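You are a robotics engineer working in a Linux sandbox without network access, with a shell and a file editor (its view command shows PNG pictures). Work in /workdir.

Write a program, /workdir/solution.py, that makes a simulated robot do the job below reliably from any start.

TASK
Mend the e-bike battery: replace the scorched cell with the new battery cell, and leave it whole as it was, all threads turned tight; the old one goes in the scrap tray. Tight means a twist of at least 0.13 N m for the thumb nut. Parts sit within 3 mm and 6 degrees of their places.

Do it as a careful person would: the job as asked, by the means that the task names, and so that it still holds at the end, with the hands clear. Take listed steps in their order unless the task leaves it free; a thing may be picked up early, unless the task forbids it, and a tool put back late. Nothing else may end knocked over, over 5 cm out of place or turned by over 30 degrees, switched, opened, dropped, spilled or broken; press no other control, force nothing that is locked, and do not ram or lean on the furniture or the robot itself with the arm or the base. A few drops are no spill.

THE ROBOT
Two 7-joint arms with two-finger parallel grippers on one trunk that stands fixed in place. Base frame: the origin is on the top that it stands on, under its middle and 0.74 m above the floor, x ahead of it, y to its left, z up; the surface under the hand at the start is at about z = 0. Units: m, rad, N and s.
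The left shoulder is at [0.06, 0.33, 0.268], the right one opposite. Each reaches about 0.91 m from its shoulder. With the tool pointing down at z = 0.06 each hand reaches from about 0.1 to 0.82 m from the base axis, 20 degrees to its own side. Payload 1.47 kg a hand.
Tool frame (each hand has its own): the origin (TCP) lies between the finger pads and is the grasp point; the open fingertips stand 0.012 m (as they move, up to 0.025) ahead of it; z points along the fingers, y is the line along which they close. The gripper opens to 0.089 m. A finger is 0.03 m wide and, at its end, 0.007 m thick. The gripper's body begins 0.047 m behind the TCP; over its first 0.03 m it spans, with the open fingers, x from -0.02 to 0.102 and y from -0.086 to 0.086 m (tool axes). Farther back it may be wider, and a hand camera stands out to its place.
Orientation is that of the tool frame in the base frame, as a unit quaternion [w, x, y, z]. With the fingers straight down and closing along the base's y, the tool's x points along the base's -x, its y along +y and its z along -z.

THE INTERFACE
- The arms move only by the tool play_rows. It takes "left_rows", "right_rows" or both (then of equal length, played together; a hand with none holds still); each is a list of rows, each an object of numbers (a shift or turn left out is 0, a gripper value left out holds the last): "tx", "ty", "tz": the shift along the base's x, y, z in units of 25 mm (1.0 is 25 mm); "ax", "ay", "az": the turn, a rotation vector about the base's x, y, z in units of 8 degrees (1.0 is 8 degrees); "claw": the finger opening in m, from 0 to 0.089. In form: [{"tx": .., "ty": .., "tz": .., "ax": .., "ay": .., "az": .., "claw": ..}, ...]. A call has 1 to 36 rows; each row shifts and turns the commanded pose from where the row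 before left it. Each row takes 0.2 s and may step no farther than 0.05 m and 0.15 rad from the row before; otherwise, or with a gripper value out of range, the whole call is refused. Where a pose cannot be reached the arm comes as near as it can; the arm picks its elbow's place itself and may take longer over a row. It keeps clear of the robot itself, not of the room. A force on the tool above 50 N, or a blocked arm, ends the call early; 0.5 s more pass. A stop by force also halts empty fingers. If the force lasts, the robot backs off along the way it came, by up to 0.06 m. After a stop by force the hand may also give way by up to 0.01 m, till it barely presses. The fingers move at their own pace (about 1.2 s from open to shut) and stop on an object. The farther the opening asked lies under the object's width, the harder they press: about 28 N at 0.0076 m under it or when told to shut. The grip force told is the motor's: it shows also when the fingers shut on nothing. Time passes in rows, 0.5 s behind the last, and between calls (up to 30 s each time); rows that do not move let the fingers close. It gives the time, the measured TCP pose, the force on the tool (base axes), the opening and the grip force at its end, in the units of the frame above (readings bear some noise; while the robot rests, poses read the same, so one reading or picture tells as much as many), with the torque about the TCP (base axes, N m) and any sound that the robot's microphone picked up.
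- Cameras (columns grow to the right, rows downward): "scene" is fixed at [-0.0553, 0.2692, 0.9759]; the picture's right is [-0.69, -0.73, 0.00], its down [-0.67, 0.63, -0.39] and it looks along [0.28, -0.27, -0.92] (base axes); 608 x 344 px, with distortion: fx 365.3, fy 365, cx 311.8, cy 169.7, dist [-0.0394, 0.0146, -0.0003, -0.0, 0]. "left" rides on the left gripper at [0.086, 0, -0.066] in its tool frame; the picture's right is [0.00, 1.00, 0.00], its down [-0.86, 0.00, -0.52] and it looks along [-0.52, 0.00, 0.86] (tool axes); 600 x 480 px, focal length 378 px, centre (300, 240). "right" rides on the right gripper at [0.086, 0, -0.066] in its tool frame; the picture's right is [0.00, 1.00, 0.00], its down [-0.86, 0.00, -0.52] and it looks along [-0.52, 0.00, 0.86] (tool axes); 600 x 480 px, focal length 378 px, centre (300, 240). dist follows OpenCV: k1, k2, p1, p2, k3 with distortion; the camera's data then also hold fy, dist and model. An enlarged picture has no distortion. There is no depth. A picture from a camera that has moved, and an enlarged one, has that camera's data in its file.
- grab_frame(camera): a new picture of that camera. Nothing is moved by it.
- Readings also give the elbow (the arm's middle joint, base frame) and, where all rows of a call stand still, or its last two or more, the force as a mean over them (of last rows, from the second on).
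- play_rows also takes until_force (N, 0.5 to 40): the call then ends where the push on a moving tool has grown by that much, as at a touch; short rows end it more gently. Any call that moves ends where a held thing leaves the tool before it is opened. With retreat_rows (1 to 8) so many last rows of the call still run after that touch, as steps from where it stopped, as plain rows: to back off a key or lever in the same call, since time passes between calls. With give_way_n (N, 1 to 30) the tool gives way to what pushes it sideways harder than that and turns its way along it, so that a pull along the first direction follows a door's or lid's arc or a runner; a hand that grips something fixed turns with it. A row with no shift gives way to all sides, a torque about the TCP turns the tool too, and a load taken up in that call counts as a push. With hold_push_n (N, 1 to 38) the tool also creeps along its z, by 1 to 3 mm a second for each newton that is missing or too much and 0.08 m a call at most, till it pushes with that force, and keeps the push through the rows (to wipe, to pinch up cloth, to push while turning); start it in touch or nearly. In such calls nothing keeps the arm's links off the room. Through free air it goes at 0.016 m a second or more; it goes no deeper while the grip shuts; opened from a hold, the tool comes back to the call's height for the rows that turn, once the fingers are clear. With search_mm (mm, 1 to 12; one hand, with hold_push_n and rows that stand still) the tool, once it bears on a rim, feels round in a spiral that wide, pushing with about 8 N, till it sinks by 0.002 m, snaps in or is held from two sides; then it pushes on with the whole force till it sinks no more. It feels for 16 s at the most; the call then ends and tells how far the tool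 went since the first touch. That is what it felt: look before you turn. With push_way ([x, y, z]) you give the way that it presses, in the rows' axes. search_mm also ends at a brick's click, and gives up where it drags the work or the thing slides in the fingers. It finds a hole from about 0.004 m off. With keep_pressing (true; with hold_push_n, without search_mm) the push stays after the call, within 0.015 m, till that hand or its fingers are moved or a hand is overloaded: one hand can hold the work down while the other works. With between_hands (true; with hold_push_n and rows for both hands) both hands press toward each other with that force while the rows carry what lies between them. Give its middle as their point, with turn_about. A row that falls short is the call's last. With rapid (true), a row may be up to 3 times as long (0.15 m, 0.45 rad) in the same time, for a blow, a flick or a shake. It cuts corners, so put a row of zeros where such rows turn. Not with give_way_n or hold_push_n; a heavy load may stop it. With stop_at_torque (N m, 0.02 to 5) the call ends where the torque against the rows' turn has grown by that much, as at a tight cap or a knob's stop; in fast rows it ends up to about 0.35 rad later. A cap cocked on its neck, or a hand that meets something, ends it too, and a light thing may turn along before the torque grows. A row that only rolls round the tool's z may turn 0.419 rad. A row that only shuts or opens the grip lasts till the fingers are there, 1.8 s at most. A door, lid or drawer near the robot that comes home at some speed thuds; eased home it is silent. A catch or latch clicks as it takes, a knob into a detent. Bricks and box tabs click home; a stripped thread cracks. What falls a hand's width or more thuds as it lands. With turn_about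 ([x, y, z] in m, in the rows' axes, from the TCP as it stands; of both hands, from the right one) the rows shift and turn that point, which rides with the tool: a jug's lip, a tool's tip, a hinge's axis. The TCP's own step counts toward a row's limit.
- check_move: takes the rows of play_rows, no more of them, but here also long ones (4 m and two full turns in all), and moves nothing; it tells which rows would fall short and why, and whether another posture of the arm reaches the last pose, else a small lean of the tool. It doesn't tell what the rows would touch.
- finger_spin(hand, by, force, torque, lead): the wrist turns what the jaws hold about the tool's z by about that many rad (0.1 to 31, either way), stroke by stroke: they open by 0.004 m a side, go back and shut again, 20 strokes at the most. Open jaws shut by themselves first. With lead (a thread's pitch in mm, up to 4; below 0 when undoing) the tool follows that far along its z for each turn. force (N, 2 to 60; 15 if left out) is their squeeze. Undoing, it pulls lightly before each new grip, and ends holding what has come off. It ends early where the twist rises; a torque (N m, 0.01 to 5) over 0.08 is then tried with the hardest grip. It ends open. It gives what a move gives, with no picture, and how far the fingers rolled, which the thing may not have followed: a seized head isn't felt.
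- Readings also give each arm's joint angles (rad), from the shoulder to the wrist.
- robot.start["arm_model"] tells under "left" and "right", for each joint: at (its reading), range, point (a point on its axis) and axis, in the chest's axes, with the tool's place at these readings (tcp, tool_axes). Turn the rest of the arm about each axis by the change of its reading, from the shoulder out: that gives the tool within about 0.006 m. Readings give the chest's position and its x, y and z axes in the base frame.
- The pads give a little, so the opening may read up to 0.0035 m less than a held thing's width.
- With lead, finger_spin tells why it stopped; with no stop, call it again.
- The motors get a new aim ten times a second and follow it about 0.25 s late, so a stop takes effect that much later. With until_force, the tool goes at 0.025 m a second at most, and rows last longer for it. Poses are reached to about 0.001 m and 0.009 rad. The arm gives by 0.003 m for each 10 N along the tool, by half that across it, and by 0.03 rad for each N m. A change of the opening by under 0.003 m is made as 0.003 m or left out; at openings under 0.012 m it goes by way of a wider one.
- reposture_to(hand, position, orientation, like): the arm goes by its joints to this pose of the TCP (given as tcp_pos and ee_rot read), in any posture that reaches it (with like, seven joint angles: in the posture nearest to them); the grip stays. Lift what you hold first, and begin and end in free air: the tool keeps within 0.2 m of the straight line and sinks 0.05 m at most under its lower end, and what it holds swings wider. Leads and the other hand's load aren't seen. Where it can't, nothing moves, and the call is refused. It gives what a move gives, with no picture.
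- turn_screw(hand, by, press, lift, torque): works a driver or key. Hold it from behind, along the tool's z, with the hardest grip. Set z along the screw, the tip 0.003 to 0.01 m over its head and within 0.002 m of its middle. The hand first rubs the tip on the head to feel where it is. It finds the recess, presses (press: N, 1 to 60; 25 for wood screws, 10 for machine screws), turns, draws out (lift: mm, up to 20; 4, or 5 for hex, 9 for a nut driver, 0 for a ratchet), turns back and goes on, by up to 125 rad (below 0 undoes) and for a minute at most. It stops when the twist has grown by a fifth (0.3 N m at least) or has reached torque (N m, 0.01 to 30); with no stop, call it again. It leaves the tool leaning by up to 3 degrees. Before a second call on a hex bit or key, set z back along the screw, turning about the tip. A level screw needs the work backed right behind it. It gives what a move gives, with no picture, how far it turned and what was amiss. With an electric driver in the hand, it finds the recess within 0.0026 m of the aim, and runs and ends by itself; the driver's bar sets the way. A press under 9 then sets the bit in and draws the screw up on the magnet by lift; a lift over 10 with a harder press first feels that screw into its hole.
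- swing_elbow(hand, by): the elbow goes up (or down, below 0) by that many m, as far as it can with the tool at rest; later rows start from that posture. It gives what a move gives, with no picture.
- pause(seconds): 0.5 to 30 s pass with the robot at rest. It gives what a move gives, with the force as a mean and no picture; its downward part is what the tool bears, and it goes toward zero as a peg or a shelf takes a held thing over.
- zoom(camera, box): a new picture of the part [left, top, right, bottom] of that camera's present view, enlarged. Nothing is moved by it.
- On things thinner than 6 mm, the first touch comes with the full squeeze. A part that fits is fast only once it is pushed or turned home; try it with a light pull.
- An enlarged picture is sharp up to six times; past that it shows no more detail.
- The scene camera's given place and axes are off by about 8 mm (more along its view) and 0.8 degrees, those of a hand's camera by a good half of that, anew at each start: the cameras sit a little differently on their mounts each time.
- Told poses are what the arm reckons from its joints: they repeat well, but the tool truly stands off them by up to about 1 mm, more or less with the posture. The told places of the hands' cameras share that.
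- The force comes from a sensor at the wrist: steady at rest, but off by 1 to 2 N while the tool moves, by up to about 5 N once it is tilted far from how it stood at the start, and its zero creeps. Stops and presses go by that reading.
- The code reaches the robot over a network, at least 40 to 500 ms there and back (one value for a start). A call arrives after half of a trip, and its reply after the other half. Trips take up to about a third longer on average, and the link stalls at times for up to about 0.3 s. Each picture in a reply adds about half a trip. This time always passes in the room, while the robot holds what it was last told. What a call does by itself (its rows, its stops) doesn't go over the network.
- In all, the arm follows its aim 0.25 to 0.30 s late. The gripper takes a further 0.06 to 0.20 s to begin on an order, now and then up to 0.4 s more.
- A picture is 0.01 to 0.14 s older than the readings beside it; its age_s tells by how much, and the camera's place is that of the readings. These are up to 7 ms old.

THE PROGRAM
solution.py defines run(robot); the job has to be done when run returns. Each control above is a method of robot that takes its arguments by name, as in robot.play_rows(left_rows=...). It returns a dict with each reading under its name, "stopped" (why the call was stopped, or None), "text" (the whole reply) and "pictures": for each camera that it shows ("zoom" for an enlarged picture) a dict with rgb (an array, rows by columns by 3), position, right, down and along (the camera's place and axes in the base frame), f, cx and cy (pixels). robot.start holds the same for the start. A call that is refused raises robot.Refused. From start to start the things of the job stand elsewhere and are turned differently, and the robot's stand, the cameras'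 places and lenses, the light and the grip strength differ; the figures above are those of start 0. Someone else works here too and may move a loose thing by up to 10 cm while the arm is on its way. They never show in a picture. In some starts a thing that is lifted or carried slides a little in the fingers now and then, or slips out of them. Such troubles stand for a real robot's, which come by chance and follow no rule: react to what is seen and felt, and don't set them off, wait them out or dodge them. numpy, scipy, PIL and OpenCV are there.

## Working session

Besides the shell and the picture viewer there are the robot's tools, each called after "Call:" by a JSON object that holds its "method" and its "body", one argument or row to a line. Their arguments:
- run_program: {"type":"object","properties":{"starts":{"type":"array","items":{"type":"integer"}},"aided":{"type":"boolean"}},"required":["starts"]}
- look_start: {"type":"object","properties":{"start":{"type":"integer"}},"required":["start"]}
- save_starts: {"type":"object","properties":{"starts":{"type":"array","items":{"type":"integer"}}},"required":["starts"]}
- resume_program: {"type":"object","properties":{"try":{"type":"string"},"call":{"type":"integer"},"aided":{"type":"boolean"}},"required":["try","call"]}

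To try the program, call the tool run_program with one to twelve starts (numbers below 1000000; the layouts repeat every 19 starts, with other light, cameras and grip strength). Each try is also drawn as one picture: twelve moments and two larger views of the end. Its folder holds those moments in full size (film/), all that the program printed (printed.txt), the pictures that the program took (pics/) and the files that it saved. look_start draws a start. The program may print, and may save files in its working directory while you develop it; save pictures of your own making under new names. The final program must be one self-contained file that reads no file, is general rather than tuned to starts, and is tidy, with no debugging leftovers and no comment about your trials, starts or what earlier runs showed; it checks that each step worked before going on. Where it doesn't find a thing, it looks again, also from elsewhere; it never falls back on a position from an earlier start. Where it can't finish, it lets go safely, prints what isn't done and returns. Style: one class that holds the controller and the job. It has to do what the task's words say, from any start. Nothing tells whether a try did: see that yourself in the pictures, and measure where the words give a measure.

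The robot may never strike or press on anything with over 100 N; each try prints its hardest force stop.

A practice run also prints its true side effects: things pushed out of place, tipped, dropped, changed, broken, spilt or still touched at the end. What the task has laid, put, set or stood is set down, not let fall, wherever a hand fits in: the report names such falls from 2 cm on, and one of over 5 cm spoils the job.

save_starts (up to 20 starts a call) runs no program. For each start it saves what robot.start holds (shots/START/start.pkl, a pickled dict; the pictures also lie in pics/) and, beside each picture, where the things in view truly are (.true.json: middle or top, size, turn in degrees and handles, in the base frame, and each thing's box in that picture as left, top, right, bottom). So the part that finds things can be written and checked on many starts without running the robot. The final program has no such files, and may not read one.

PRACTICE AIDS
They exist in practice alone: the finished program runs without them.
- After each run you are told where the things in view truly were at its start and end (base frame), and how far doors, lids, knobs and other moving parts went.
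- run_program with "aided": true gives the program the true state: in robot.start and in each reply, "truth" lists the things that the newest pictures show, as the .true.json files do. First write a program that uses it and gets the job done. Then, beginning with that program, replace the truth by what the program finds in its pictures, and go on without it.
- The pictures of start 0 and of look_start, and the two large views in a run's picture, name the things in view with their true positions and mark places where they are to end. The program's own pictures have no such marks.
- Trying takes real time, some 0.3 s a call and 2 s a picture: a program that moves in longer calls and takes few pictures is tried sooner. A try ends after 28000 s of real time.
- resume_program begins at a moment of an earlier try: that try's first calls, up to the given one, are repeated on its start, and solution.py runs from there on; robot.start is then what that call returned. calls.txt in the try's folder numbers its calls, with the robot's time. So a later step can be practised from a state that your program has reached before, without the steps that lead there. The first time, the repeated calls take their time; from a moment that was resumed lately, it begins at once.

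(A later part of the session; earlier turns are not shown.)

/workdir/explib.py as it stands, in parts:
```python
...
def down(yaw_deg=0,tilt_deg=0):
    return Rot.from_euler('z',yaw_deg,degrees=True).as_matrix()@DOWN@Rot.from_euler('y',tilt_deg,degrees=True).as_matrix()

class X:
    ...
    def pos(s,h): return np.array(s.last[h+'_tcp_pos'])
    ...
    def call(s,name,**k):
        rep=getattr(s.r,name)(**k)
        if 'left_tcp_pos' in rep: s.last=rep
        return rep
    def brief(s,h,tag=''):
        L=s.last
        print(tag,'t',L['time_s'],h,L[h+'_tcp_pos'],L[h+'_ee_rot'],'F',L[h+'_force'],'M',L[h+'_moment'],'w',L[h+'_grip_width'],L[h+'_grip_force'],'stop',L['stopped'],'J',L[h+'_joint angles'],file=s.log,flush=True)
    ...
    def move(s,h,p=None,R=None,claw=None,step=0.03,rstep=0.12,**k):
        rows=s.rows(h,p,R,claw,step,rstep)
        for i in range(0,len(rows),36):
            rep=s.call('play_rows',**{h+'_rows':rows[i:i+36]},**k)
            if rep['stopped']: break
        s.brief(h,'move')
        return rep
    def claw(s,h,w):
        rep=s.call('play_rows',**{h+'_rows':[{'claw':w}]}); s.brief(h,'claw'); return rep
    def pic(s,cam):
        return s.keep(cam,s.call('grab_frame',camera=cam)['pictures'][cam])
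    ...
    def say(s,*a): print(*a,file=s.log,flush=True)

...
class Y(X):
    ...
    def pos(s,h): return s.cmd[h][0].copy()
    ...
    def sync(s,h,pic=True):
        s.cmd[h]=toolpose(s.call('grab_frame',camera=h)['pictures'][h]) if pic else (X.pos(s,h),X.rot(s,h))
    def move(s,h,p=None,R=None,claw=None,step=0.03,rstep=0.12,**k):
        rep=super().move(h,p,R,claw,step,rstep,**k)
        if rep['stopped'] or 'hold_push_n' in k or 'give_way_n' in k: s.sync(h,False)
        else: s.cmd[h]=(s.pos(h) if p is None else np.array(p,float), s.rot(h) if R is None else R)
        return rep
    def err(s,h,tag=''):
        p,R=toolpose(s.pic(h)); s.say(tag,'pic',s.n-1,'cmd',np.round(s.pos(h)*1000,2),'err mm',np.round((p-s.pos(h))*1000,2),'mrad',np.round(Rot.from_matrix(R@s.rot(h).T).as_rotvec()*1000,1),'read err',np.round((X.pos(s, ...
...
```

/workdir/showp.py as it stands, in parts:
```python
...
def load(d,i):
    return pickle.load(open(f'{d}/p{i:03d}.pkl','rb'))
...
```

```bash
cd /workdir; ls; cat explib.py; cat solution.py; cat showp.py; cat geo.py; ls runs
```

```text
__pycache__
explib.py
geo.py
mont.py
pics
runs
shots
showp.py
solution.py
start0
t1.py
t2.py
t3.py
t4.py
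tmp
topv.py
import numpy as np, cv2, json, os
from scipy.spatial.transform import Rotation as Rot

def q2R(q): return Rot.from_quat([q[1],q[2],q[3],q[0]]).as_matrix()
def R2q(R):
    x,y,z,w=Rot.from_matrix(R).as_quat(); return [w,x,y,z]
DOWN=np.diag([-1.,1,-1])
def down(yaw_deg=0,tilt_deg=0):
    return Rot.from_euler('z',yaw_deg,degrees=True).as_matrix()@DOWN@Rot.from_euler('y',tilt_deg,degrees=True).as_matrix()

class X:
    def __init__(s,robot):
        s.r=robot; s.last=robot.start; s.log=open('log.txt','w'); s.n=0
    def pos(s,h): return np.array(s.last[h+'_tcp_pos'])
    def rot(s,h): return q2R(s.last[h+'_ee_rot'])
    def call(s,name,**k):
        rep=getattr(s.r,name)(**k)
        if 'left_tcp_pos' in rep: s.last=rep
        return rep
    def brief(s,h,tag=''):
        L=s.last
        print(tag,'t',L['time_s'],h,L[h+'_tcp_pos'],L[h+'_ee_rot'],'F',L[h+'_force'],'M',L[h+'_moment'],'w',L[h+'_grip_width'],L[h+'_grip_force'],'stop',L['stopped'],'J',L[h+'_joint angles'],file=s.log,flush=True)
    def rows(s,h,p=None,R=None,claw=None,step=0.03,rstep=0.12):
        p0,R0=s.pos(h),s.rot(h)
        d=np.zeros(3) if p is None else np.array(p)-p0
        w=np.zeros(3) if R is None else Rot.from_matrix(R@R0.T).as_rotvec()
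        n=max(1,int(np.ceil(max(np.linalg.norm(d)/step,np.linalg.norm(w)/rstep))))
        row=dict(zip(('tx','ty','tz','ax','ay','az'),map(float,np.r_[d/n/0.025,np.degrees(w)/n/8])))
        if claw is not None: row['claw']=claw
        return [dict(row) for _ in range(n)]
    def move(s,h,p=None,R=None,claw=None,step=0.03,rstep=0.12,**k):
        rows=s.rows(h,p,R,claw,step,rstep)
        for i in range(0,len(rows),36):
            rep=s.call('play_rows',**{h+'_rows':rows[i:i+36]},**k)
            if rep['stopped']: break
        s.brief(h,'move')
        return rep
    def claw(s,h,w):
        rep=s.call('play_rows',**{h+'_rows':[{'claw':w}]}); s.brief(h,'claw'); return rep
    def pic(s,cam):
        return s.keep(cam,s.call('grab_frame',camera=cam)['pictures'][cam])
    def zoom(s,cam,box):
        return s.keep(cam,s.call('zoom',camera=cam,box=[int(b) for b in box])['pictures']['zoom'])
    def keep(s,cam,p):
        import pickle
        pickle.dump((cam,p,{k:v for k,v in s.last.items() if k not in('pictures','text')}),open(f'p{s.n:03d}.pkl','wb')); s.n+=1
        return p
    def say(s,*a): print(*a,file=s.log,flush=True)

class Kin:
    def __init__(s,start,h):
        m=start['arm_model'][h]; c=np.array(start['chest position'])
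        s.at=np.array(m['at']); s.rng=np.array(m['range']); s.pt=np.array(m['point'])+c; s.ax=np.array(m['axis']); s.ax/=np.linalg.norm(s.ax,axis=1)[:,None]
        s.tcp=np.array(m['tcp'])+c; s.R0=Rot.from_matrix(np.array(m['tool_axes']).T).as_matrix()
    def fk(s,q):
        R=np.eye(3); t=np.zeros(3); pts=[];axs=[]
        for i in range(7):
            pts.append(R@s.pt[i]+t); axs.append(R@s.ax[i])
            Ri=Rot.from_rotvec(s.ax[i]*(q[i]-s.at[i])).as_matrix()
            t=t+R@(s.pt[i]-Ri@s.pt[i]); R=R@Ri
        return R@s.tcp+t,R@s.R0,np.array(pts),np.array(axs)
    def ik(s,p,R,q0,fix=None,iters=100):
        q=np.array(q0,float)
        for _ in range(iters):
            t,Rr,pts,axs=s.fk(q)
            e=np.r_[p-t,Rot.from_matrix(R@Rr.T).as_rotvec()*0.3]
            if np.linalg.norm(e)<1e-5: return q
            J=np.vstack([np.cross(axs,t-pts).T,axs.T*0.3])
            if fix is not None: J[:,fix]=0
            d=J.T@np.linalg.solve(J@J.T+1e-4*np.eye(6),e)
            q=np.clip(q+d*min(1,0.3/np.abs(d).max()),s.rng[:,0],s.rng[:,1])
        return None

MOUNT_P=np.array([0.0864,0,-0.0663]); _s,_c=0.5169,0.85605
MOUNT_R=np.array([[0,-_c,-_s],[1,0,0],[0,-_s,_c]])
def toolpose(p):
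    C=Rot.from_matrix(np.stack([p['right'],p['down'],p['along']],1)).as_matrix()
    R=C@MOUNT_R.T
    return p['position']-R@MOUNT_P,R
class Y(X):
    def __init__(s,robot):
        super().__init__(robot); s.cmd={h:(X.pos(s,h),X.rot(s,h)) for h in('left','right')}
    def pos(s,h): return s.cmd[h][0].copy()
    def rot(s,h): return s.cmd[h][1].copy()
    def sync(s,h,pic=True):
        s.cmd[h]=toolpose(s.call('grab_frame',camera=h)['pictures'][h]) if pic else (X.pos(s,h),X.rot(s,h))
    def move(s,h,p=None,R=None,claw=None,step=0.03,rstep=0.12,**k):
        rep=super().move(h,p,R,claw,step,rstep,**k)
        if rep['stopped'] or 'hold_push_n' in k or 'give_way_n' in k: s.sync(h,False)
        else: s.cmd[h]=(s.pos(h) if p is None else np.array(p,float), s.rot(h) if R is None else R)
        return rep
    def err(s,h,tag=''):
        p,R=toolpose(s.pic(h)); s.say(tag,'pic',s.n-1,'cmd',np.round(s.pos(h)*1000,2),'err mm',np.round((p-s.pos(h))*1000,2),'mrad',np.round(Rot.from_matrix(R@s.rot(h).T).as_rotvec()*1000,1),'read err',np.round((X.pos(s,h)-p)*1000,2))
    def short(s,rep,h='right'):
        s.say('\n'.join(l for l in rep['text'].split('\n') if not l.startswith(('left_' if h=='right' else 'right_','chest'))))
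    def repost(s,h,p,R,like):
        rep=s.call('reposture_to',hand=h,position=[float(v) for v in p],orientation=[float(v) for v in R2q(R)],like=[float(v) for v in like])
        s.cmd[h]=(np.array(p,float),R); s.brief(h,'repost'); return rep
import sys, os
sys.path.insert(0,'/workdir')
from explib import *
def turn(a,dz=0,step=0.4):
    n=int(np.ceil(abs(a)/step)); return [{'az':float(np.degrees(a/n)/8),'tz':dz/n/0.025} for _ in range(n)]
def run(robot):
    x=Y(robot); x.sync('right')
    c=np.array([0.275,0.13,0]); n=c+[0.0003,-0.137,0]
    x.move('right',c+[-0.07,-0.137,0.14],down(-90))
    x.move('right',c+[-0.07,-0.137,0.035],down(-90))
    x.move('right',c+[-0.07,-0.137,0.02],down(-90),step=0.002,until_force=3)
    x.err('right')
    x.claw('right',0.034)
    x.move('right',c+[-0.07,-0.137,0.06],down(-90)); x.err('right')
    x.move('right',c+[-0.07,-0.137,0.16],down(-90))
    n=c+[0.0003,0.137,0]
    x.move('right',n+[0,0,0.16],down(-180)); x.err('right')
    x.move('right',n+[0,0,0.1145],down(-180),step=0.01); x.err('right')
    x.claw('right',0.0)
    for k in range(8):
        x.move('right',None,down(-180+(k+1)*4))
    x.move('right',None,down(0),rstep=0.4); x.err('right')
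    for k in range(11):
        rows=[{'claw':0.028}]+turn(-np.pi)+[{}]+[{'claw':0.0}]+turn(np.pi,0.0004)
        rep=x.call('play_rows',right_rows=rows); x.brief('right','stroke %d'%k); x.cmd['right'][0][2]+=0.0004
        if k>=8:
            p=x.pos('right'); x.move('right',p+[0,0,0.002]); x.move('right',p); x.err('right')
    x.zoom('right',[225,240,375,360])
import sys,pickle,cv2,numpy as np,glob,os
def load(d,i):
    return pickle.load(open(f'{d}/p{i:03d}.pkl','rb'))
if __name__=='__main__':
    d=sys.argv[1]; cols=int(sys.argv[2]); sc=float(sys.argv[3]); idx=[int(a) for a in sys.argv[4:]]
    ims=[]
    for i in idx:
        im=load(d,i)[1]['rgb'][...,::-1]; g=np.zeros((480,608,3),np.uint8); g[:min(480,im.shape[0]),:min(608,im.shape[1])]=im[:480,:608]
        g=cv2.resize(g,None,fx=sc,fy=sc,interpolation=cv2.INTER_AREA if sc<1 else cv2.INTER_CUBIC); cv2.putText(g,str(i),(4,16),0,0.6,(0,255,255),2); ims.append(g)
    while len(ims)%cols: ims.append(ims[0]*0)
    cv2.imwrite('/workdir/tmp/a.png',np.vstack([np.hstack(ims[r:r+cols]) for r in range(0,len(ims),cols)]))
from showp import load
from explib import *
from scipy.optimize import least_squares
np.set_printoptions(precision=2,suppress=True,linewidth=200)
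def pose(p,dl):
    C=Rot.from_matrix(np.stack([p['right'],p['down'],p['along']],1)).as_matrix()
    return p['position']+C@dl[:3], C@Rot.from_rotvec(dl[3:]).as_matrix()
def proj(p,dl,P):
    o,C=pose(p,dl); c=(np.asarray(P)-o)@C
    return np.stack([p['f']*c[...,0]/c[...,2]+p['cx']-0.5,p['f']*c[...,1]/c[...,2]+p['cy']-0.5],-1)
def ray(p,dl,uv):
    o,C=pose(p,dl); uv=np.atleast_2d(uv)
    return o,np.c_[(uv[:,0]+0.5-p['cx'])/p['f'],(uv[:,1]+0.5-p['cy'])/p['f'],np.ones(len(uv))]@C.T
def onplane(p,dl,uv,axis,val):
    o,r=ray(p,dl,uv); return o+r*((val-o[axis])/r[:,axis])[:,None]
def rect(p,dl,org,eu,ev,ur,vr,res=0.0002,grid=0.005):
    us=np.arange(ur[0],ur[1],res); vs=np.arange(vr[0],vr[1],res)
    P=np.array(org)+us[None,:,None]*np.array(eu)+vs[:,None,None]*np.array(ev)
    uv=proj(p,dl,P).astype(np.float32)
    im=cv2.remap(p['rgb'][...,::-1].copy(),uv[...,0],uv[...,1],cv2.INTER_CUBIC)
    if grid:
        for u in np.arange(np.ceil(ur[0]/grid),ur[1]/grid):
            j=int(round((u*grid-ur[0])/res))
            if j<im.shape[1]:
                im[::5,j]=(255,255,0)
                if u%2==0: cv2.putText(im,'%d'%round(u*grid*1000),(j+1,10),0,0.35,(255,255,255),1)
        for u in np.arange(np.ceil(vr[0]/grid),vr[1]/grid):
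            j=int(round((u*grid-vr[0])/res))
            if j<im.shape[0]:
                im[j,::5]=(255,255,0)
                if u%2==0: cv2.putText(im,'%d'%round(u*grid*1000),(0,j-1),0,0.35,(255,255,255),1)
    return im
002_start1
003_start0
004_start0
005_start1
005_start13
005_start19
005_start2
005_start20
005_start3
005_start38
005_start39
005_start4
005_start5
005_start6
005_start7
006_start3
007_start3
008_start3
009_start3
```

```bash
cd /workdir; cat runs/009_start3/log.txt | tail -60; ls runs/009_start3
```

```text
move t 248.4 right [0.2049, -0.0076, 0.1396] [0.001, 0.709, 0.705, 0.001] F [0.0, 0.5, 0.0] M [-0.08, 0.0, -0.01] w 0.0203 28.0 stop None J [0.611, -0.304, 0.538, 2.585, 0.206, 0.829, -0.576]
move t 250.2 right [0.2049, -0.0062, 0.0481] [-0.001, 0.709, 0.705, 0.001] F [0.4, 0.5, -0.1] M [-0.05, 0.07, -0.01] w 0.0203 28.1 stop stopped in row 4 (right hand): the force on the tool passed its limit at 50 N (the readings are from after the stop); the commanded pose is now the measured one J [0.553, -0.012, 0.599, 2.667, 0.017, 0.482, -0.428]
move t 251.1 right [0.2052, -0.0062, 0.0483] [-0.001, 0.709, 0.705, 0.001] F [0.1, 0.2, 0.3] M [-0.03, 0.02, -0.01] w 0.0203 27.9 stop stopped in row 1 (right hand): the force on the tool changed by as much as was asked; the commanded pose now lies on the row's line, as far along as the tool got J [0.553, -0.012, 0.597, 2.665, 0.017, 0.483, -0.428]
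 pic 0 cmd [205.2  -6.2  48.3] err mm [ 0.25 -0.04  0.29] mrad [-0.4 -0.2  0.3] read err [-0.25  0.04 -0.29]
claw t 252.8 right [0.2051, -0.0063, 0.0482] [-0.001, 0.709, 0.705, 0.001] F [0.2, -0.1, 0.3] M [0.0, 0.06, -0.02] w 0.0343 0.1 stop None J [0.553, -0.012, 0.597, 2.667, 0.017, 0.483, -0.429]
move t 253.8 right [0.2052, -0.0069, 0.0599] [0.002, 0.706, 0.708, -0.001] F [-0.1, 0.2, 0.0] M [-0.04, -0.02, -0.01] w 0.0343 0.0 stop None J [0.56, -0.056, 0.599, 2.656, 0.056, 0.536, -0.464]
 pic 1 cmd [205.  -7.  60.] err mm [ 0.52  0.41 -0.09] mrad [-5.9 -0.6  3.2] read err [-0.32 -0.31 -0.01]
move t 255.7 right [0.2048, -0.0069, 0.1597] [0.002, 0.706, 0.708, 0.0] F [0.2, 0.0, 0.5] M [0.0, 0.02, -0.02] w 0.0343 0.1 stop None J [0.611, -0.342, 0.527, 2.548, 0.213, 0.904, -0.593]
move t 259.4 right [0.2744, 0.2672, 0.1593] [0.0, 1.0, -0.003, -0.001] F [0.3, 0.2, 0.0] M [-0.03, 0.04, -0.01] w 0.0343 0.2 stop None J [0.918, 0.67, 0.44, 1.356, -0.29, 1.18, 1.389]
 pic 2 cmd [275.3 267.  160. ] err mm [ 0.07  0.13 -0.36] mrad [ 0.8  0.4 -4.4] read err [-0.97  0.07 -0.34]
move t 261.6 right [0.2752, 0.2672, 0.1135] [0.0, 1.0, -0.002, 0.0] F [0.1, 0.1, 0.4] M [-0.01, 0.02, -0.01] w 0.0343 0.0 stop None J [0.922, 0.716, 0.421, 1.415, -0.309, 1.077, 1.401]
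 pic 3 cmd [275.3 267.  114.5] err mm [ 0.06  0.53 -0.55] mrad [ 0.5  0.6 -3.4] read err [-0.16 -0.33 -0.45]
claw t 263.6 right [0.275, 0.2669, 0.1139] [0.0, 1.0, -0.002, 0.0] F [0.0, -2.1, 0.8] M [-0.03, 0.06, -0.01] w 0.0203 27.8 stop None J [0.922, 0.714, 0.422, 1.415, -0.309, 1.079, 1.401]
move t 264.5 right [0.275, 0.2669, 0.1139] [0.0, 0.999, 0.035, 0.0] F [-0.1, -4.4, 1.5] M [0.04, 0.06, -0.04] w 0.0203 27.5 stop None J [0.913, 0.717, 0.435, 1.415, -0.318, 1.08, 1.333]
move t 265.5 right [0.275, 0.2669, 0.1139] [0.0, 0.998, 0.068, -0.001] F [-0.7, -4.0, 1.4] M [-0.04, -0.02, -0.05] w 0.0203 28.0 stop None J [0.906, 0.719, 0.445, 1.414, -0.326, 1.082, 1.271]
move t 266.4 right [0.275, 0.2669, 0.1139] [0.001, 0.995, 0.103, -0.001] F [-0.5, -3.9, 1.4] M [0.01, 0.01, -0.04] w 0.0203 27.2 stop None J [0.897, 0.723, 0.457, 1.412, -0.335, 1.086, 1.206]
move t 267.4 right [0.2751, 0.2669, 0.1139] [0.001, 0.99, 0.139, -0.002] F [-0.4, -4.6, 1.5] M [-0.01, 0.01, -0.02] w 0.0203 28.2 stop None J [0.888, 0.726, 0.469, 1.41, -0.344, 1.089, 1.136]
move t 268.5 right [0.2751, 0.2669, 0.1139] [0.001, 0.985, 0.174, -0.001] F [-0.4, -4.4, 1.3] M [0.02, 0.05, -0.04] w 0.0203 28.1 stop None J [0.881, 0.73, 0.48, 1.408, -0.353, 1.093, 1.072]
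move t 269.4 right [0.2751, 0.2669, 0.1139] [0.001, 0.978, 0.209, -0.002] F [-0.5, -3.2, 0.9] M [-0.06, -0.03, -0.03] w 0.0203 28.1 stop None J [0.873, 0.733, 0.492, 1.407, -0.361, 1.096, 1.005]
move t 270.4 right [0.2752, 0.2669, 0.1139] [0.001, 0.971, 0.239, -0.003] F [-0.4, -3.6, 0.9] M [-0.02, 0.03, -0.01] w 0.0203 27.7 stop None J [0.866, 0.737, 0.504, 1.405, -0.368, 1.1, 0.944]
move t 271.3 right [0.2752, 0.2669, 0.1139] [0.001, 0.961, 0.277, -0.003] F [-0.3, -3.7, 1.2] M [-0.06, 0.04, -0.02] w 0.0203 28.0 stop None J [0.857, 0.74, 0.517, 1.405, -0.377, 1.101, 0.871]
move t 273.4 right [0.2751, 0.2669, 0.1143] [0.002, 0.0, 1.0, -0.003] F [-0.4, -0.6, 0.3] M [-0.09, -0.05, -0.03] w 0.0203 27.8 stop None J [0.607, 0.916, 0.955, 1.375, -0.761, 1.237, -1.52]
 pic 4 cmd [275.3 267.  114.5] err mm [ 0.3   0.15 -0.21] mrad [-6.  -4.6  0.5] read err [-0.5  -0.25  0.01]
stroke 0 t 279.8 right [0.275, 0.2669, 0.1145] [0.0, -0.002, 1.0, -0.001] F [0.3, 0.6, 0.1] M [0.02, -0.06, -0.03] w 0.0203 27.5 stop None J [0.604, 0.915, 0.955, 1.379, -0.756, 1.232, -1.527]
stroke 1 t 285.4 right [0.2751, 0.2669, 0.1158] [0.003, -0.002, 1.0, -0.003] F [0.0, 0.5, 0.1] M [-0.03, 0.05, -0.01] w 0.0203 27.9 stop None J [0.609, 0.913, 0.949, 1.375, -0.756, 1.237, -1.525]
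stroke 2 t 291.5 right [0.2754, 0.267, 0.116] [0.002, -0.002, 1.0, -0.003] F [-0.8, -3.5, 0.2] M [0.06, 0.03, -0.03] w 0.0203 27.8 stop None J [0.607, 0.915, 0.955, 1.372, -0.759, 1.241, -1.525]
stroke 3 t 297.1 right [0.2754, 0.267, 0.1172] [0.003, 0.001, 1.0, -0.002] F [0.0, 0.0, 0.7] M [-0.03, -0.04, 0.01] w 0.0203 27.9 stop None J [0.606, 0.915, 0.96, 1.372, -0.763, 1.244, -1.517]
stroke 4 t 302.9 right [0.2754, 0.267, 0.118] [0.0, 0.001, 1.0, -0.003] F [0.0, -0.7, 0.5] M [-0.01, -0.07, -0.02] w 0.0203 28.0 stop None J [0.607, 0.913, 0.955, 1.37, -0.752, 1.244, -1.525]
stroke 5 t 308.5 right [0.2749, 0.2669, 0.119] [0.002, -0.002, 1.0, 0.0] F [0.0, 0.0, 0.3] M [-0.06, 0.03, -0.03] w 0.0203 28.2 stop None J [0.602, 0.909, 0.962, 1.377, -0.757, 1.239, -1.525]
stroke 6 t 314.2 right [0.275, 0.2668, 0.119] [0.003, -0.003, 1.0, 0.0] F [-0.2, 0.1, 0.4] M [0.03, -0.02, -0.02] w 0.0203 27.3 stop None J [0.595, 0.916, 0.976, 1.379, -0.773, 1.244, -1.518]
stroke 7 t 320.0 right [0.2749, 0.267, 0.1202] [-0.001, -0.001, 1.0, -0.001] F [0.6, 0.6, 0.7] M [-0.03, 0.01, 0.01] w 0.0203 27.4 stop None J [0.597, 0.918, 0.974, 1.372, -0.764, 1.25, -1.524]
stroke 8 t 325.7 right [0.2744, 0.2667, 0.121] [0.003, -0.002, 1.0, 0.0] F [-0.3, 0.8, 0.3] M [-0.08, -0.02, 0.01] w 0.0203 28.1 stop None J [0.602, 0.906, 0.96, 1.379, -0.756, 1.241, -1.524]
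move t 326.7 right [0.2743, 0.2667, 0.121] [0.003, 0.0, 1.0, 0.0] F [0.0, 1.8, -2.2] M [-0.03, -0.02, 0.02] w 0.0203 27.9 stop None J [0.604, 0.904, 0.958, 1.379, -0.754, 1.241, -1.522]
move t 327.7 right [0.2743, 0.2667, 0.121] [0.003, 0.0, 1.0, 0.0] F [-0.5, 0.0, 0.5] M [-0.04, -0.04, 0.02] w 0.0203 27.8 stop None J [0.604, 0.904, 0.958, 1.379, -0.754, 1.241, -1.522]
 pic 5 cmd [275.3 267.  118.1] err mm [-0.19  0.18  2.93] mrad [-0.8 -6.2  0.4] read err [-0.81 -0.48 -0.03]
stroke 9 t 334.1 right [0.2746, 0.2669, 0.1223] [0.004, 0.001, 1.0, -0.001] F [0.1, -0.1, 0.6] M [-0.04, 0.01, -0.03] w 0.0203 27.8 stop None J [0.597, 0.915, 0.977, 1.374, -0.77, 1.253, -1.513]
move t 335.1 right [0.2746, 0.2669, 0.1223] [0.004, 0.001, 1.0, -0.001] F [0.5, 1.9, -3.6] M [-0.01, 0.01, 0.0] w 0.0203 27.8 stop None J [0.597, 0.913, 0.977, 1.374, -0.77, 1.253, -1.515]
move t 336.0 right [0.2746, 0.2669, 0.1223] [0.004, 0.001, 1.0, -0.001] F [-0.2, -0.7, 0.6] M [-0.03, -0.01, 0.0] w 0.0203 28.0 stop None J [0.597, 0.913, 0.976, 1.374, -0.77, 1.253, -1.515]
 pic 6 cmd [275.3 267.  118.5] err mm [0.16 0.04 3.81] mrad [-2.3 -7.  -1.2] read err [-0.86 -0.14 -0.01]
stroke 10 t 341.9 right [0.275, 0.2671, 0.1232] [0.002, 0.0, 1.0, -0.001] F [-0.2, -0.4, 0.6] M [-0.03, -0.01, 0.02] w 0.0203 28.2 stop None J [0.6, 0.908, 0.969, 1.372, -0.757, 1.25, -1.522]
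move t 342.9 right [0.275, 0.267, 0.1232] [0.002, 0.001, 1.0, -0.001] F [0.2, 1.7, -3.9] M [0.02, -0.03, 0.02] w 0.0203 27.8 stop None J [0.6, 0.906, 0.967, 1.374, -0.756, 1.25, -1.52]
move t 343.9 right [0.2749, 0.2671, 0.1232] [0.002, 0.001, 1.0, -0.001] F [-0.1, -0.9, 0.3] M [-0.01, 0.0, 0.02] w 0.0203 27.6 stop None J [0.6, 0.908, 0.967, 1.372, -0.756, 1.25, -1.52]
 pic 7 cmd [275.3 267.  118.9] err mm [ 0.19 -0.03  4.37] mrad [-1.5 -4.3 -2.7] read err [-0.59  0.13 -0.07]
calls.txt
film
film.png
log.txt
p000.pkl
p001.pkl
p002.pkl
p003.pkl
p004.pkl
p005.pkl
p006.pkl
p007.pkl
p008.pkl
pics
printed.txt
solution.py
```

```bash
cd /workdir; python3 showp.py runs/009_start3 3 0.8 0 1 2 3 4 5 6 7 8; tail -20 runs/009_start3/calls.txt | cut -c1-200
```

```text
70 285.4 s play_rows
71 291.5 s play_rows
72 297.1 s play_rows
73 302.9 s play_rows
74 308.5 s play_rows
75 314.2 s play_rows
76 320.0 s play_rows
77 325.7 s play_rows
78 326.7 s play_rows
79 327.7 s play_rows
80 328.0 s grab_frame
81 334.1 s play_rows
82 335.1 s play_rows
83 336.0 s play_rows
84 336.3 s grab_frame
85 341.9 s play_rows
86 342.9 s play_rows
87 343.9 s play_rows
88 344.2 s grab_frame
89 344.5 s zoom
```

View /workdir/tmp/a.png

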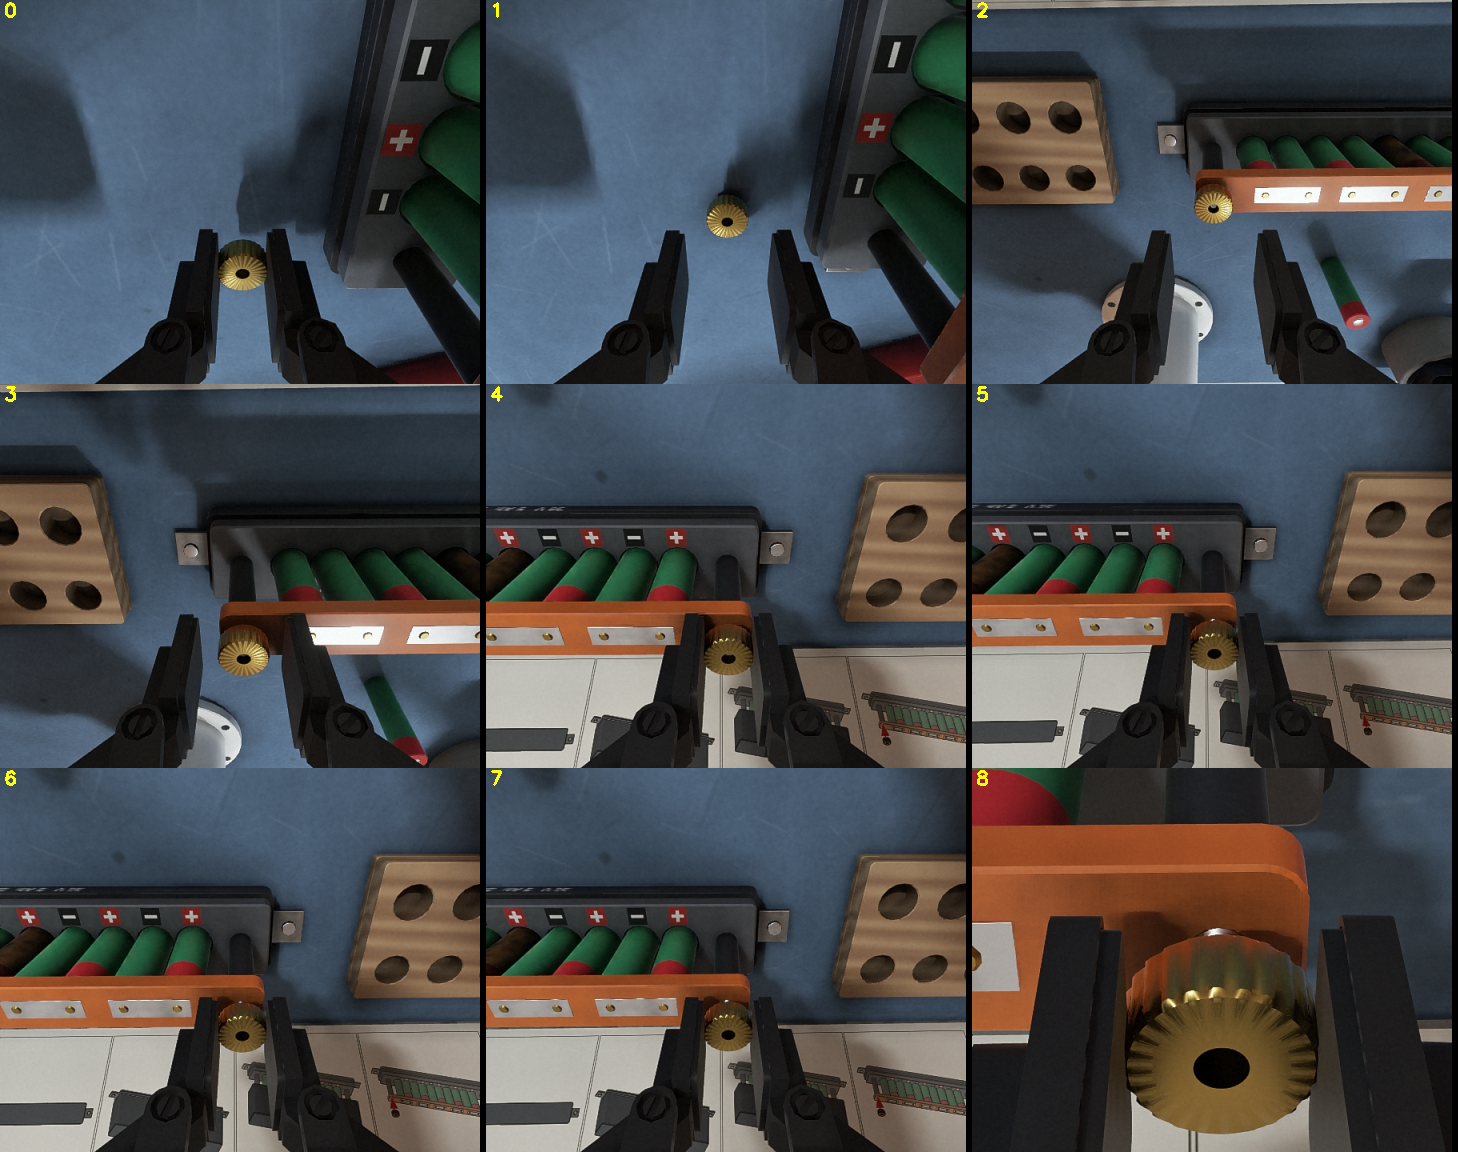

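View /workdir/runs/009_start3/film.png

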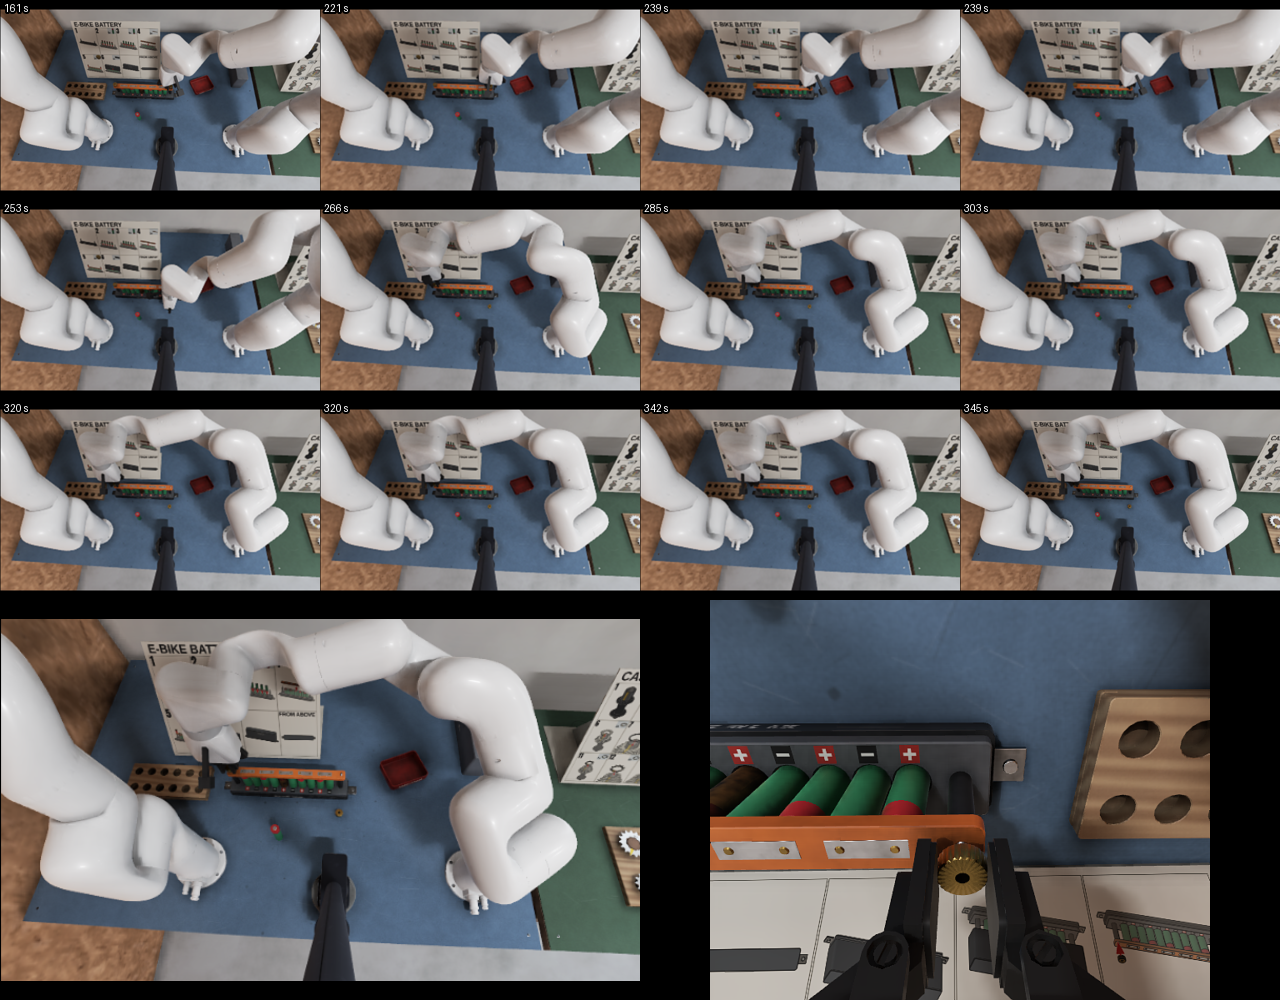

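```bash
cd /workdir; python3 -c "
import json
d=json.load(open('shots/3/pics/000_scene.true.json'));print(json.dumps(d)[:1500])"
cat > solution.py <<'EOF'
import sys, os
sys.path.insert(0,'/workdir')
from explib import *
def turn(a,dz=0,step=0.4):
    n=int(np.ceil(abs(a)/step)); return [{'az':float(np.degrees(a/n)/8),'tz':dz/n/0.025} for _ in range(n)]
def run(robot):
    x=Y(robot); x.sync('right')
    H='right'
    c=np.array([0.275,0.13,0]); n=c+[0.0003,0.137,0]
    z=0.1193
    for k in range(6):
        zz=X.pos(x,H)[2]
        rows=[{'claw':0.028}]+turn(-np.pi,z-zz)+[{}]+[{'claw':0.0}]+turn(np.pi,0.0004)
        rep=x.call('play_rows',right_rows=rows); z+=0.0004; x.brief(H,'stroke %d want %.4f'%(k,z))
        x.sync(H); p=x.pos(H); x.say('  true z',p[2])
        rep=x.move(H,p+[0,0,0.003]); x.err(H)
        if rep['right_force'][2]>-1.5: break
        x.move(H,p)
    x.move(H,x.pos(H)+[0,0,0.02],step=0.005); x.err(H)
    x.move(H,n+[0,0,0.17],down(-90)); x.err(H)
    # creep test in free air
    for k in range(3):
        rep=x.call('play_rows',right_rows=turn(-1.2)+[{}]+[{'claw':0.0}]+turn(1.2,0.0004)); x.cmd[H][0][2]+=0.0004; x.err(H,'creep')
    a=np.array([0.2,-0.15,0])
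    x.move(H,a+[0,0,0.17],down(-90))
    x.move(H,a+[0,0,0.04],down(-90),step=0.02)
    x.move(H,a+[0,0,0.02],down(-90),step=0.002,until_force=3); x.err(H)
    x.claw(H,0.034); x.move(H,x.pos(H)+[0,0,0.04]); x.err(H)
    x.move(H,a+[0,0,0.17],down(-90))
    # bar
    x.move(H,c+[0.0003,0,0.17],down(-90),claw=0.04); x.err(H)
    x.move(H,c+[0.0003,0,0.115],down(-90),step=0.02); x.err(H)
    x.move(H,c+[0.0003,0,0.1055],down(-90),step=0.003,until_force=4); x.err(H)
    x.claw(H,0.0); x.err(H)
    x.move(H,c+[0.0003,0,0.125],down(-90),step=0.003,until_force=10); x.err(H)
    x.move(H,c+[0.0003,0,0.17],down(-90)); x.err(H); x.pic('scene')
    b=np.array([0.5,-0.24,0])
    x.move(H,b+[0,0,0.17],down(-180)); x.err(H)
    x.move(H,b+[0,0,0.04],down(-180),step=0.02)
    x.move(H,b+[0,0,0.02],down(-180),step=0.002,until_force=3); x.err(H)
    x.claw(H,0.04); x.move(H,x.pos(H)+[0,0,0.04]); x.err(H)
    x.move(H,b+[0,0,0.17],down(-180)); x.err(H)
    s=c+[0.0003,0.012,0]
    x.move(H,s+[0,0,0.17],down(-90)); x.err(H)
    x.move(H,s+[0,0,0.12],down(-90)); x.err(H)
    x.move(H,s+[0,0,0.08],down(-90),step=0.005,until_force=4); x.err(H)
    x.claw(H,0.0); x.err(H)
    for k in range(5):
        x.move(H,s+[0,0,0.08+0.004*(k+1)],down(-90),step=0.002)
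    x.move(H,s+[0,0,0.18],down(-90),step=0.01); x.err(H); x.pic('scene')
EOF
```

```text
{"time_s": 0.0, "things": [{"name": "battery cell", "centre": [0.136, 0.144, 0.035], "size": [0.021, 0.021, 0.07], "yaw": -12.0, "tilt": 0, "foot_top_z": [0.0, 0.07], "box": [257, 195, 269, 211]}, {"name": "battery cover", "centre": [0.275, 0.13, 0.06], "size": [0.316, 0.056, 0.092], "yaw": -90.0, "tilt": 0, "foot_top_z": [0.014, 0.106], "box": [208, 131, 333, 170]}, {"name": "pack scrap", "top": [0.337, -0.177, 0.004], "size": [0.104, 0.079], "yaw": -66.0}, {"name": "battery leaflet", "centre": [0.462, 0.264, 0.133], "size": [0.42, 0.193, 0.265], "yaw": -89.0, "tilt": 0, "foot_top_z": [0.0, 0.265], "box": [136, 20, 308, 133]}, {"name": "cell block", "centre": [0.275, 0.46, 0.011], "size": [0.224, 0.096, 0.022], "yaw": -90.0, "tilt": 0, "foot_top_z": [0.0, 0.022], "box": [176, 139, 204, 172]}, {"name": "scrap tray", "centre": [0.337, -0.177, 0.013], "size": [0.11, 0.085, 0.026], "yaw": -66.0, "tilt": 0, "foot_top_z": [0.0, 0.026], "box": [361, 125, 407, 163]}]}
```

Call:
{"method": "resume_program", "body": {
  "try": "009_start3",
  "call": 88,
  "aided": true
}}

```text
start 3: the program ran to its end; ended at 428 s after 62 calls; force stops 1, the hardest at 50 N; side effects: pack burnt is still touched; picture: runs/010_start3/film.png
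truly, at the start (base frame, m): battery cell middle [0.136, 0.144, 0.035], turned -12.0 degrees; battery cover middle [0.275, 0.13, 0.06], turned -90.0 degrees; pack scrap top [0.337, -0.177, 0.004], turned -66.0 degrees; battery leaflet middle [0.462, 0.264, 0.133], turned -89.0 degrees; cell block middle [0.275, 0.46, 0.011], turned -90.0 degrees; scrap tray middle [0.337, -0.177, 0.013], turned -66.0 degrees
truly, at the end (base frame, m):
```

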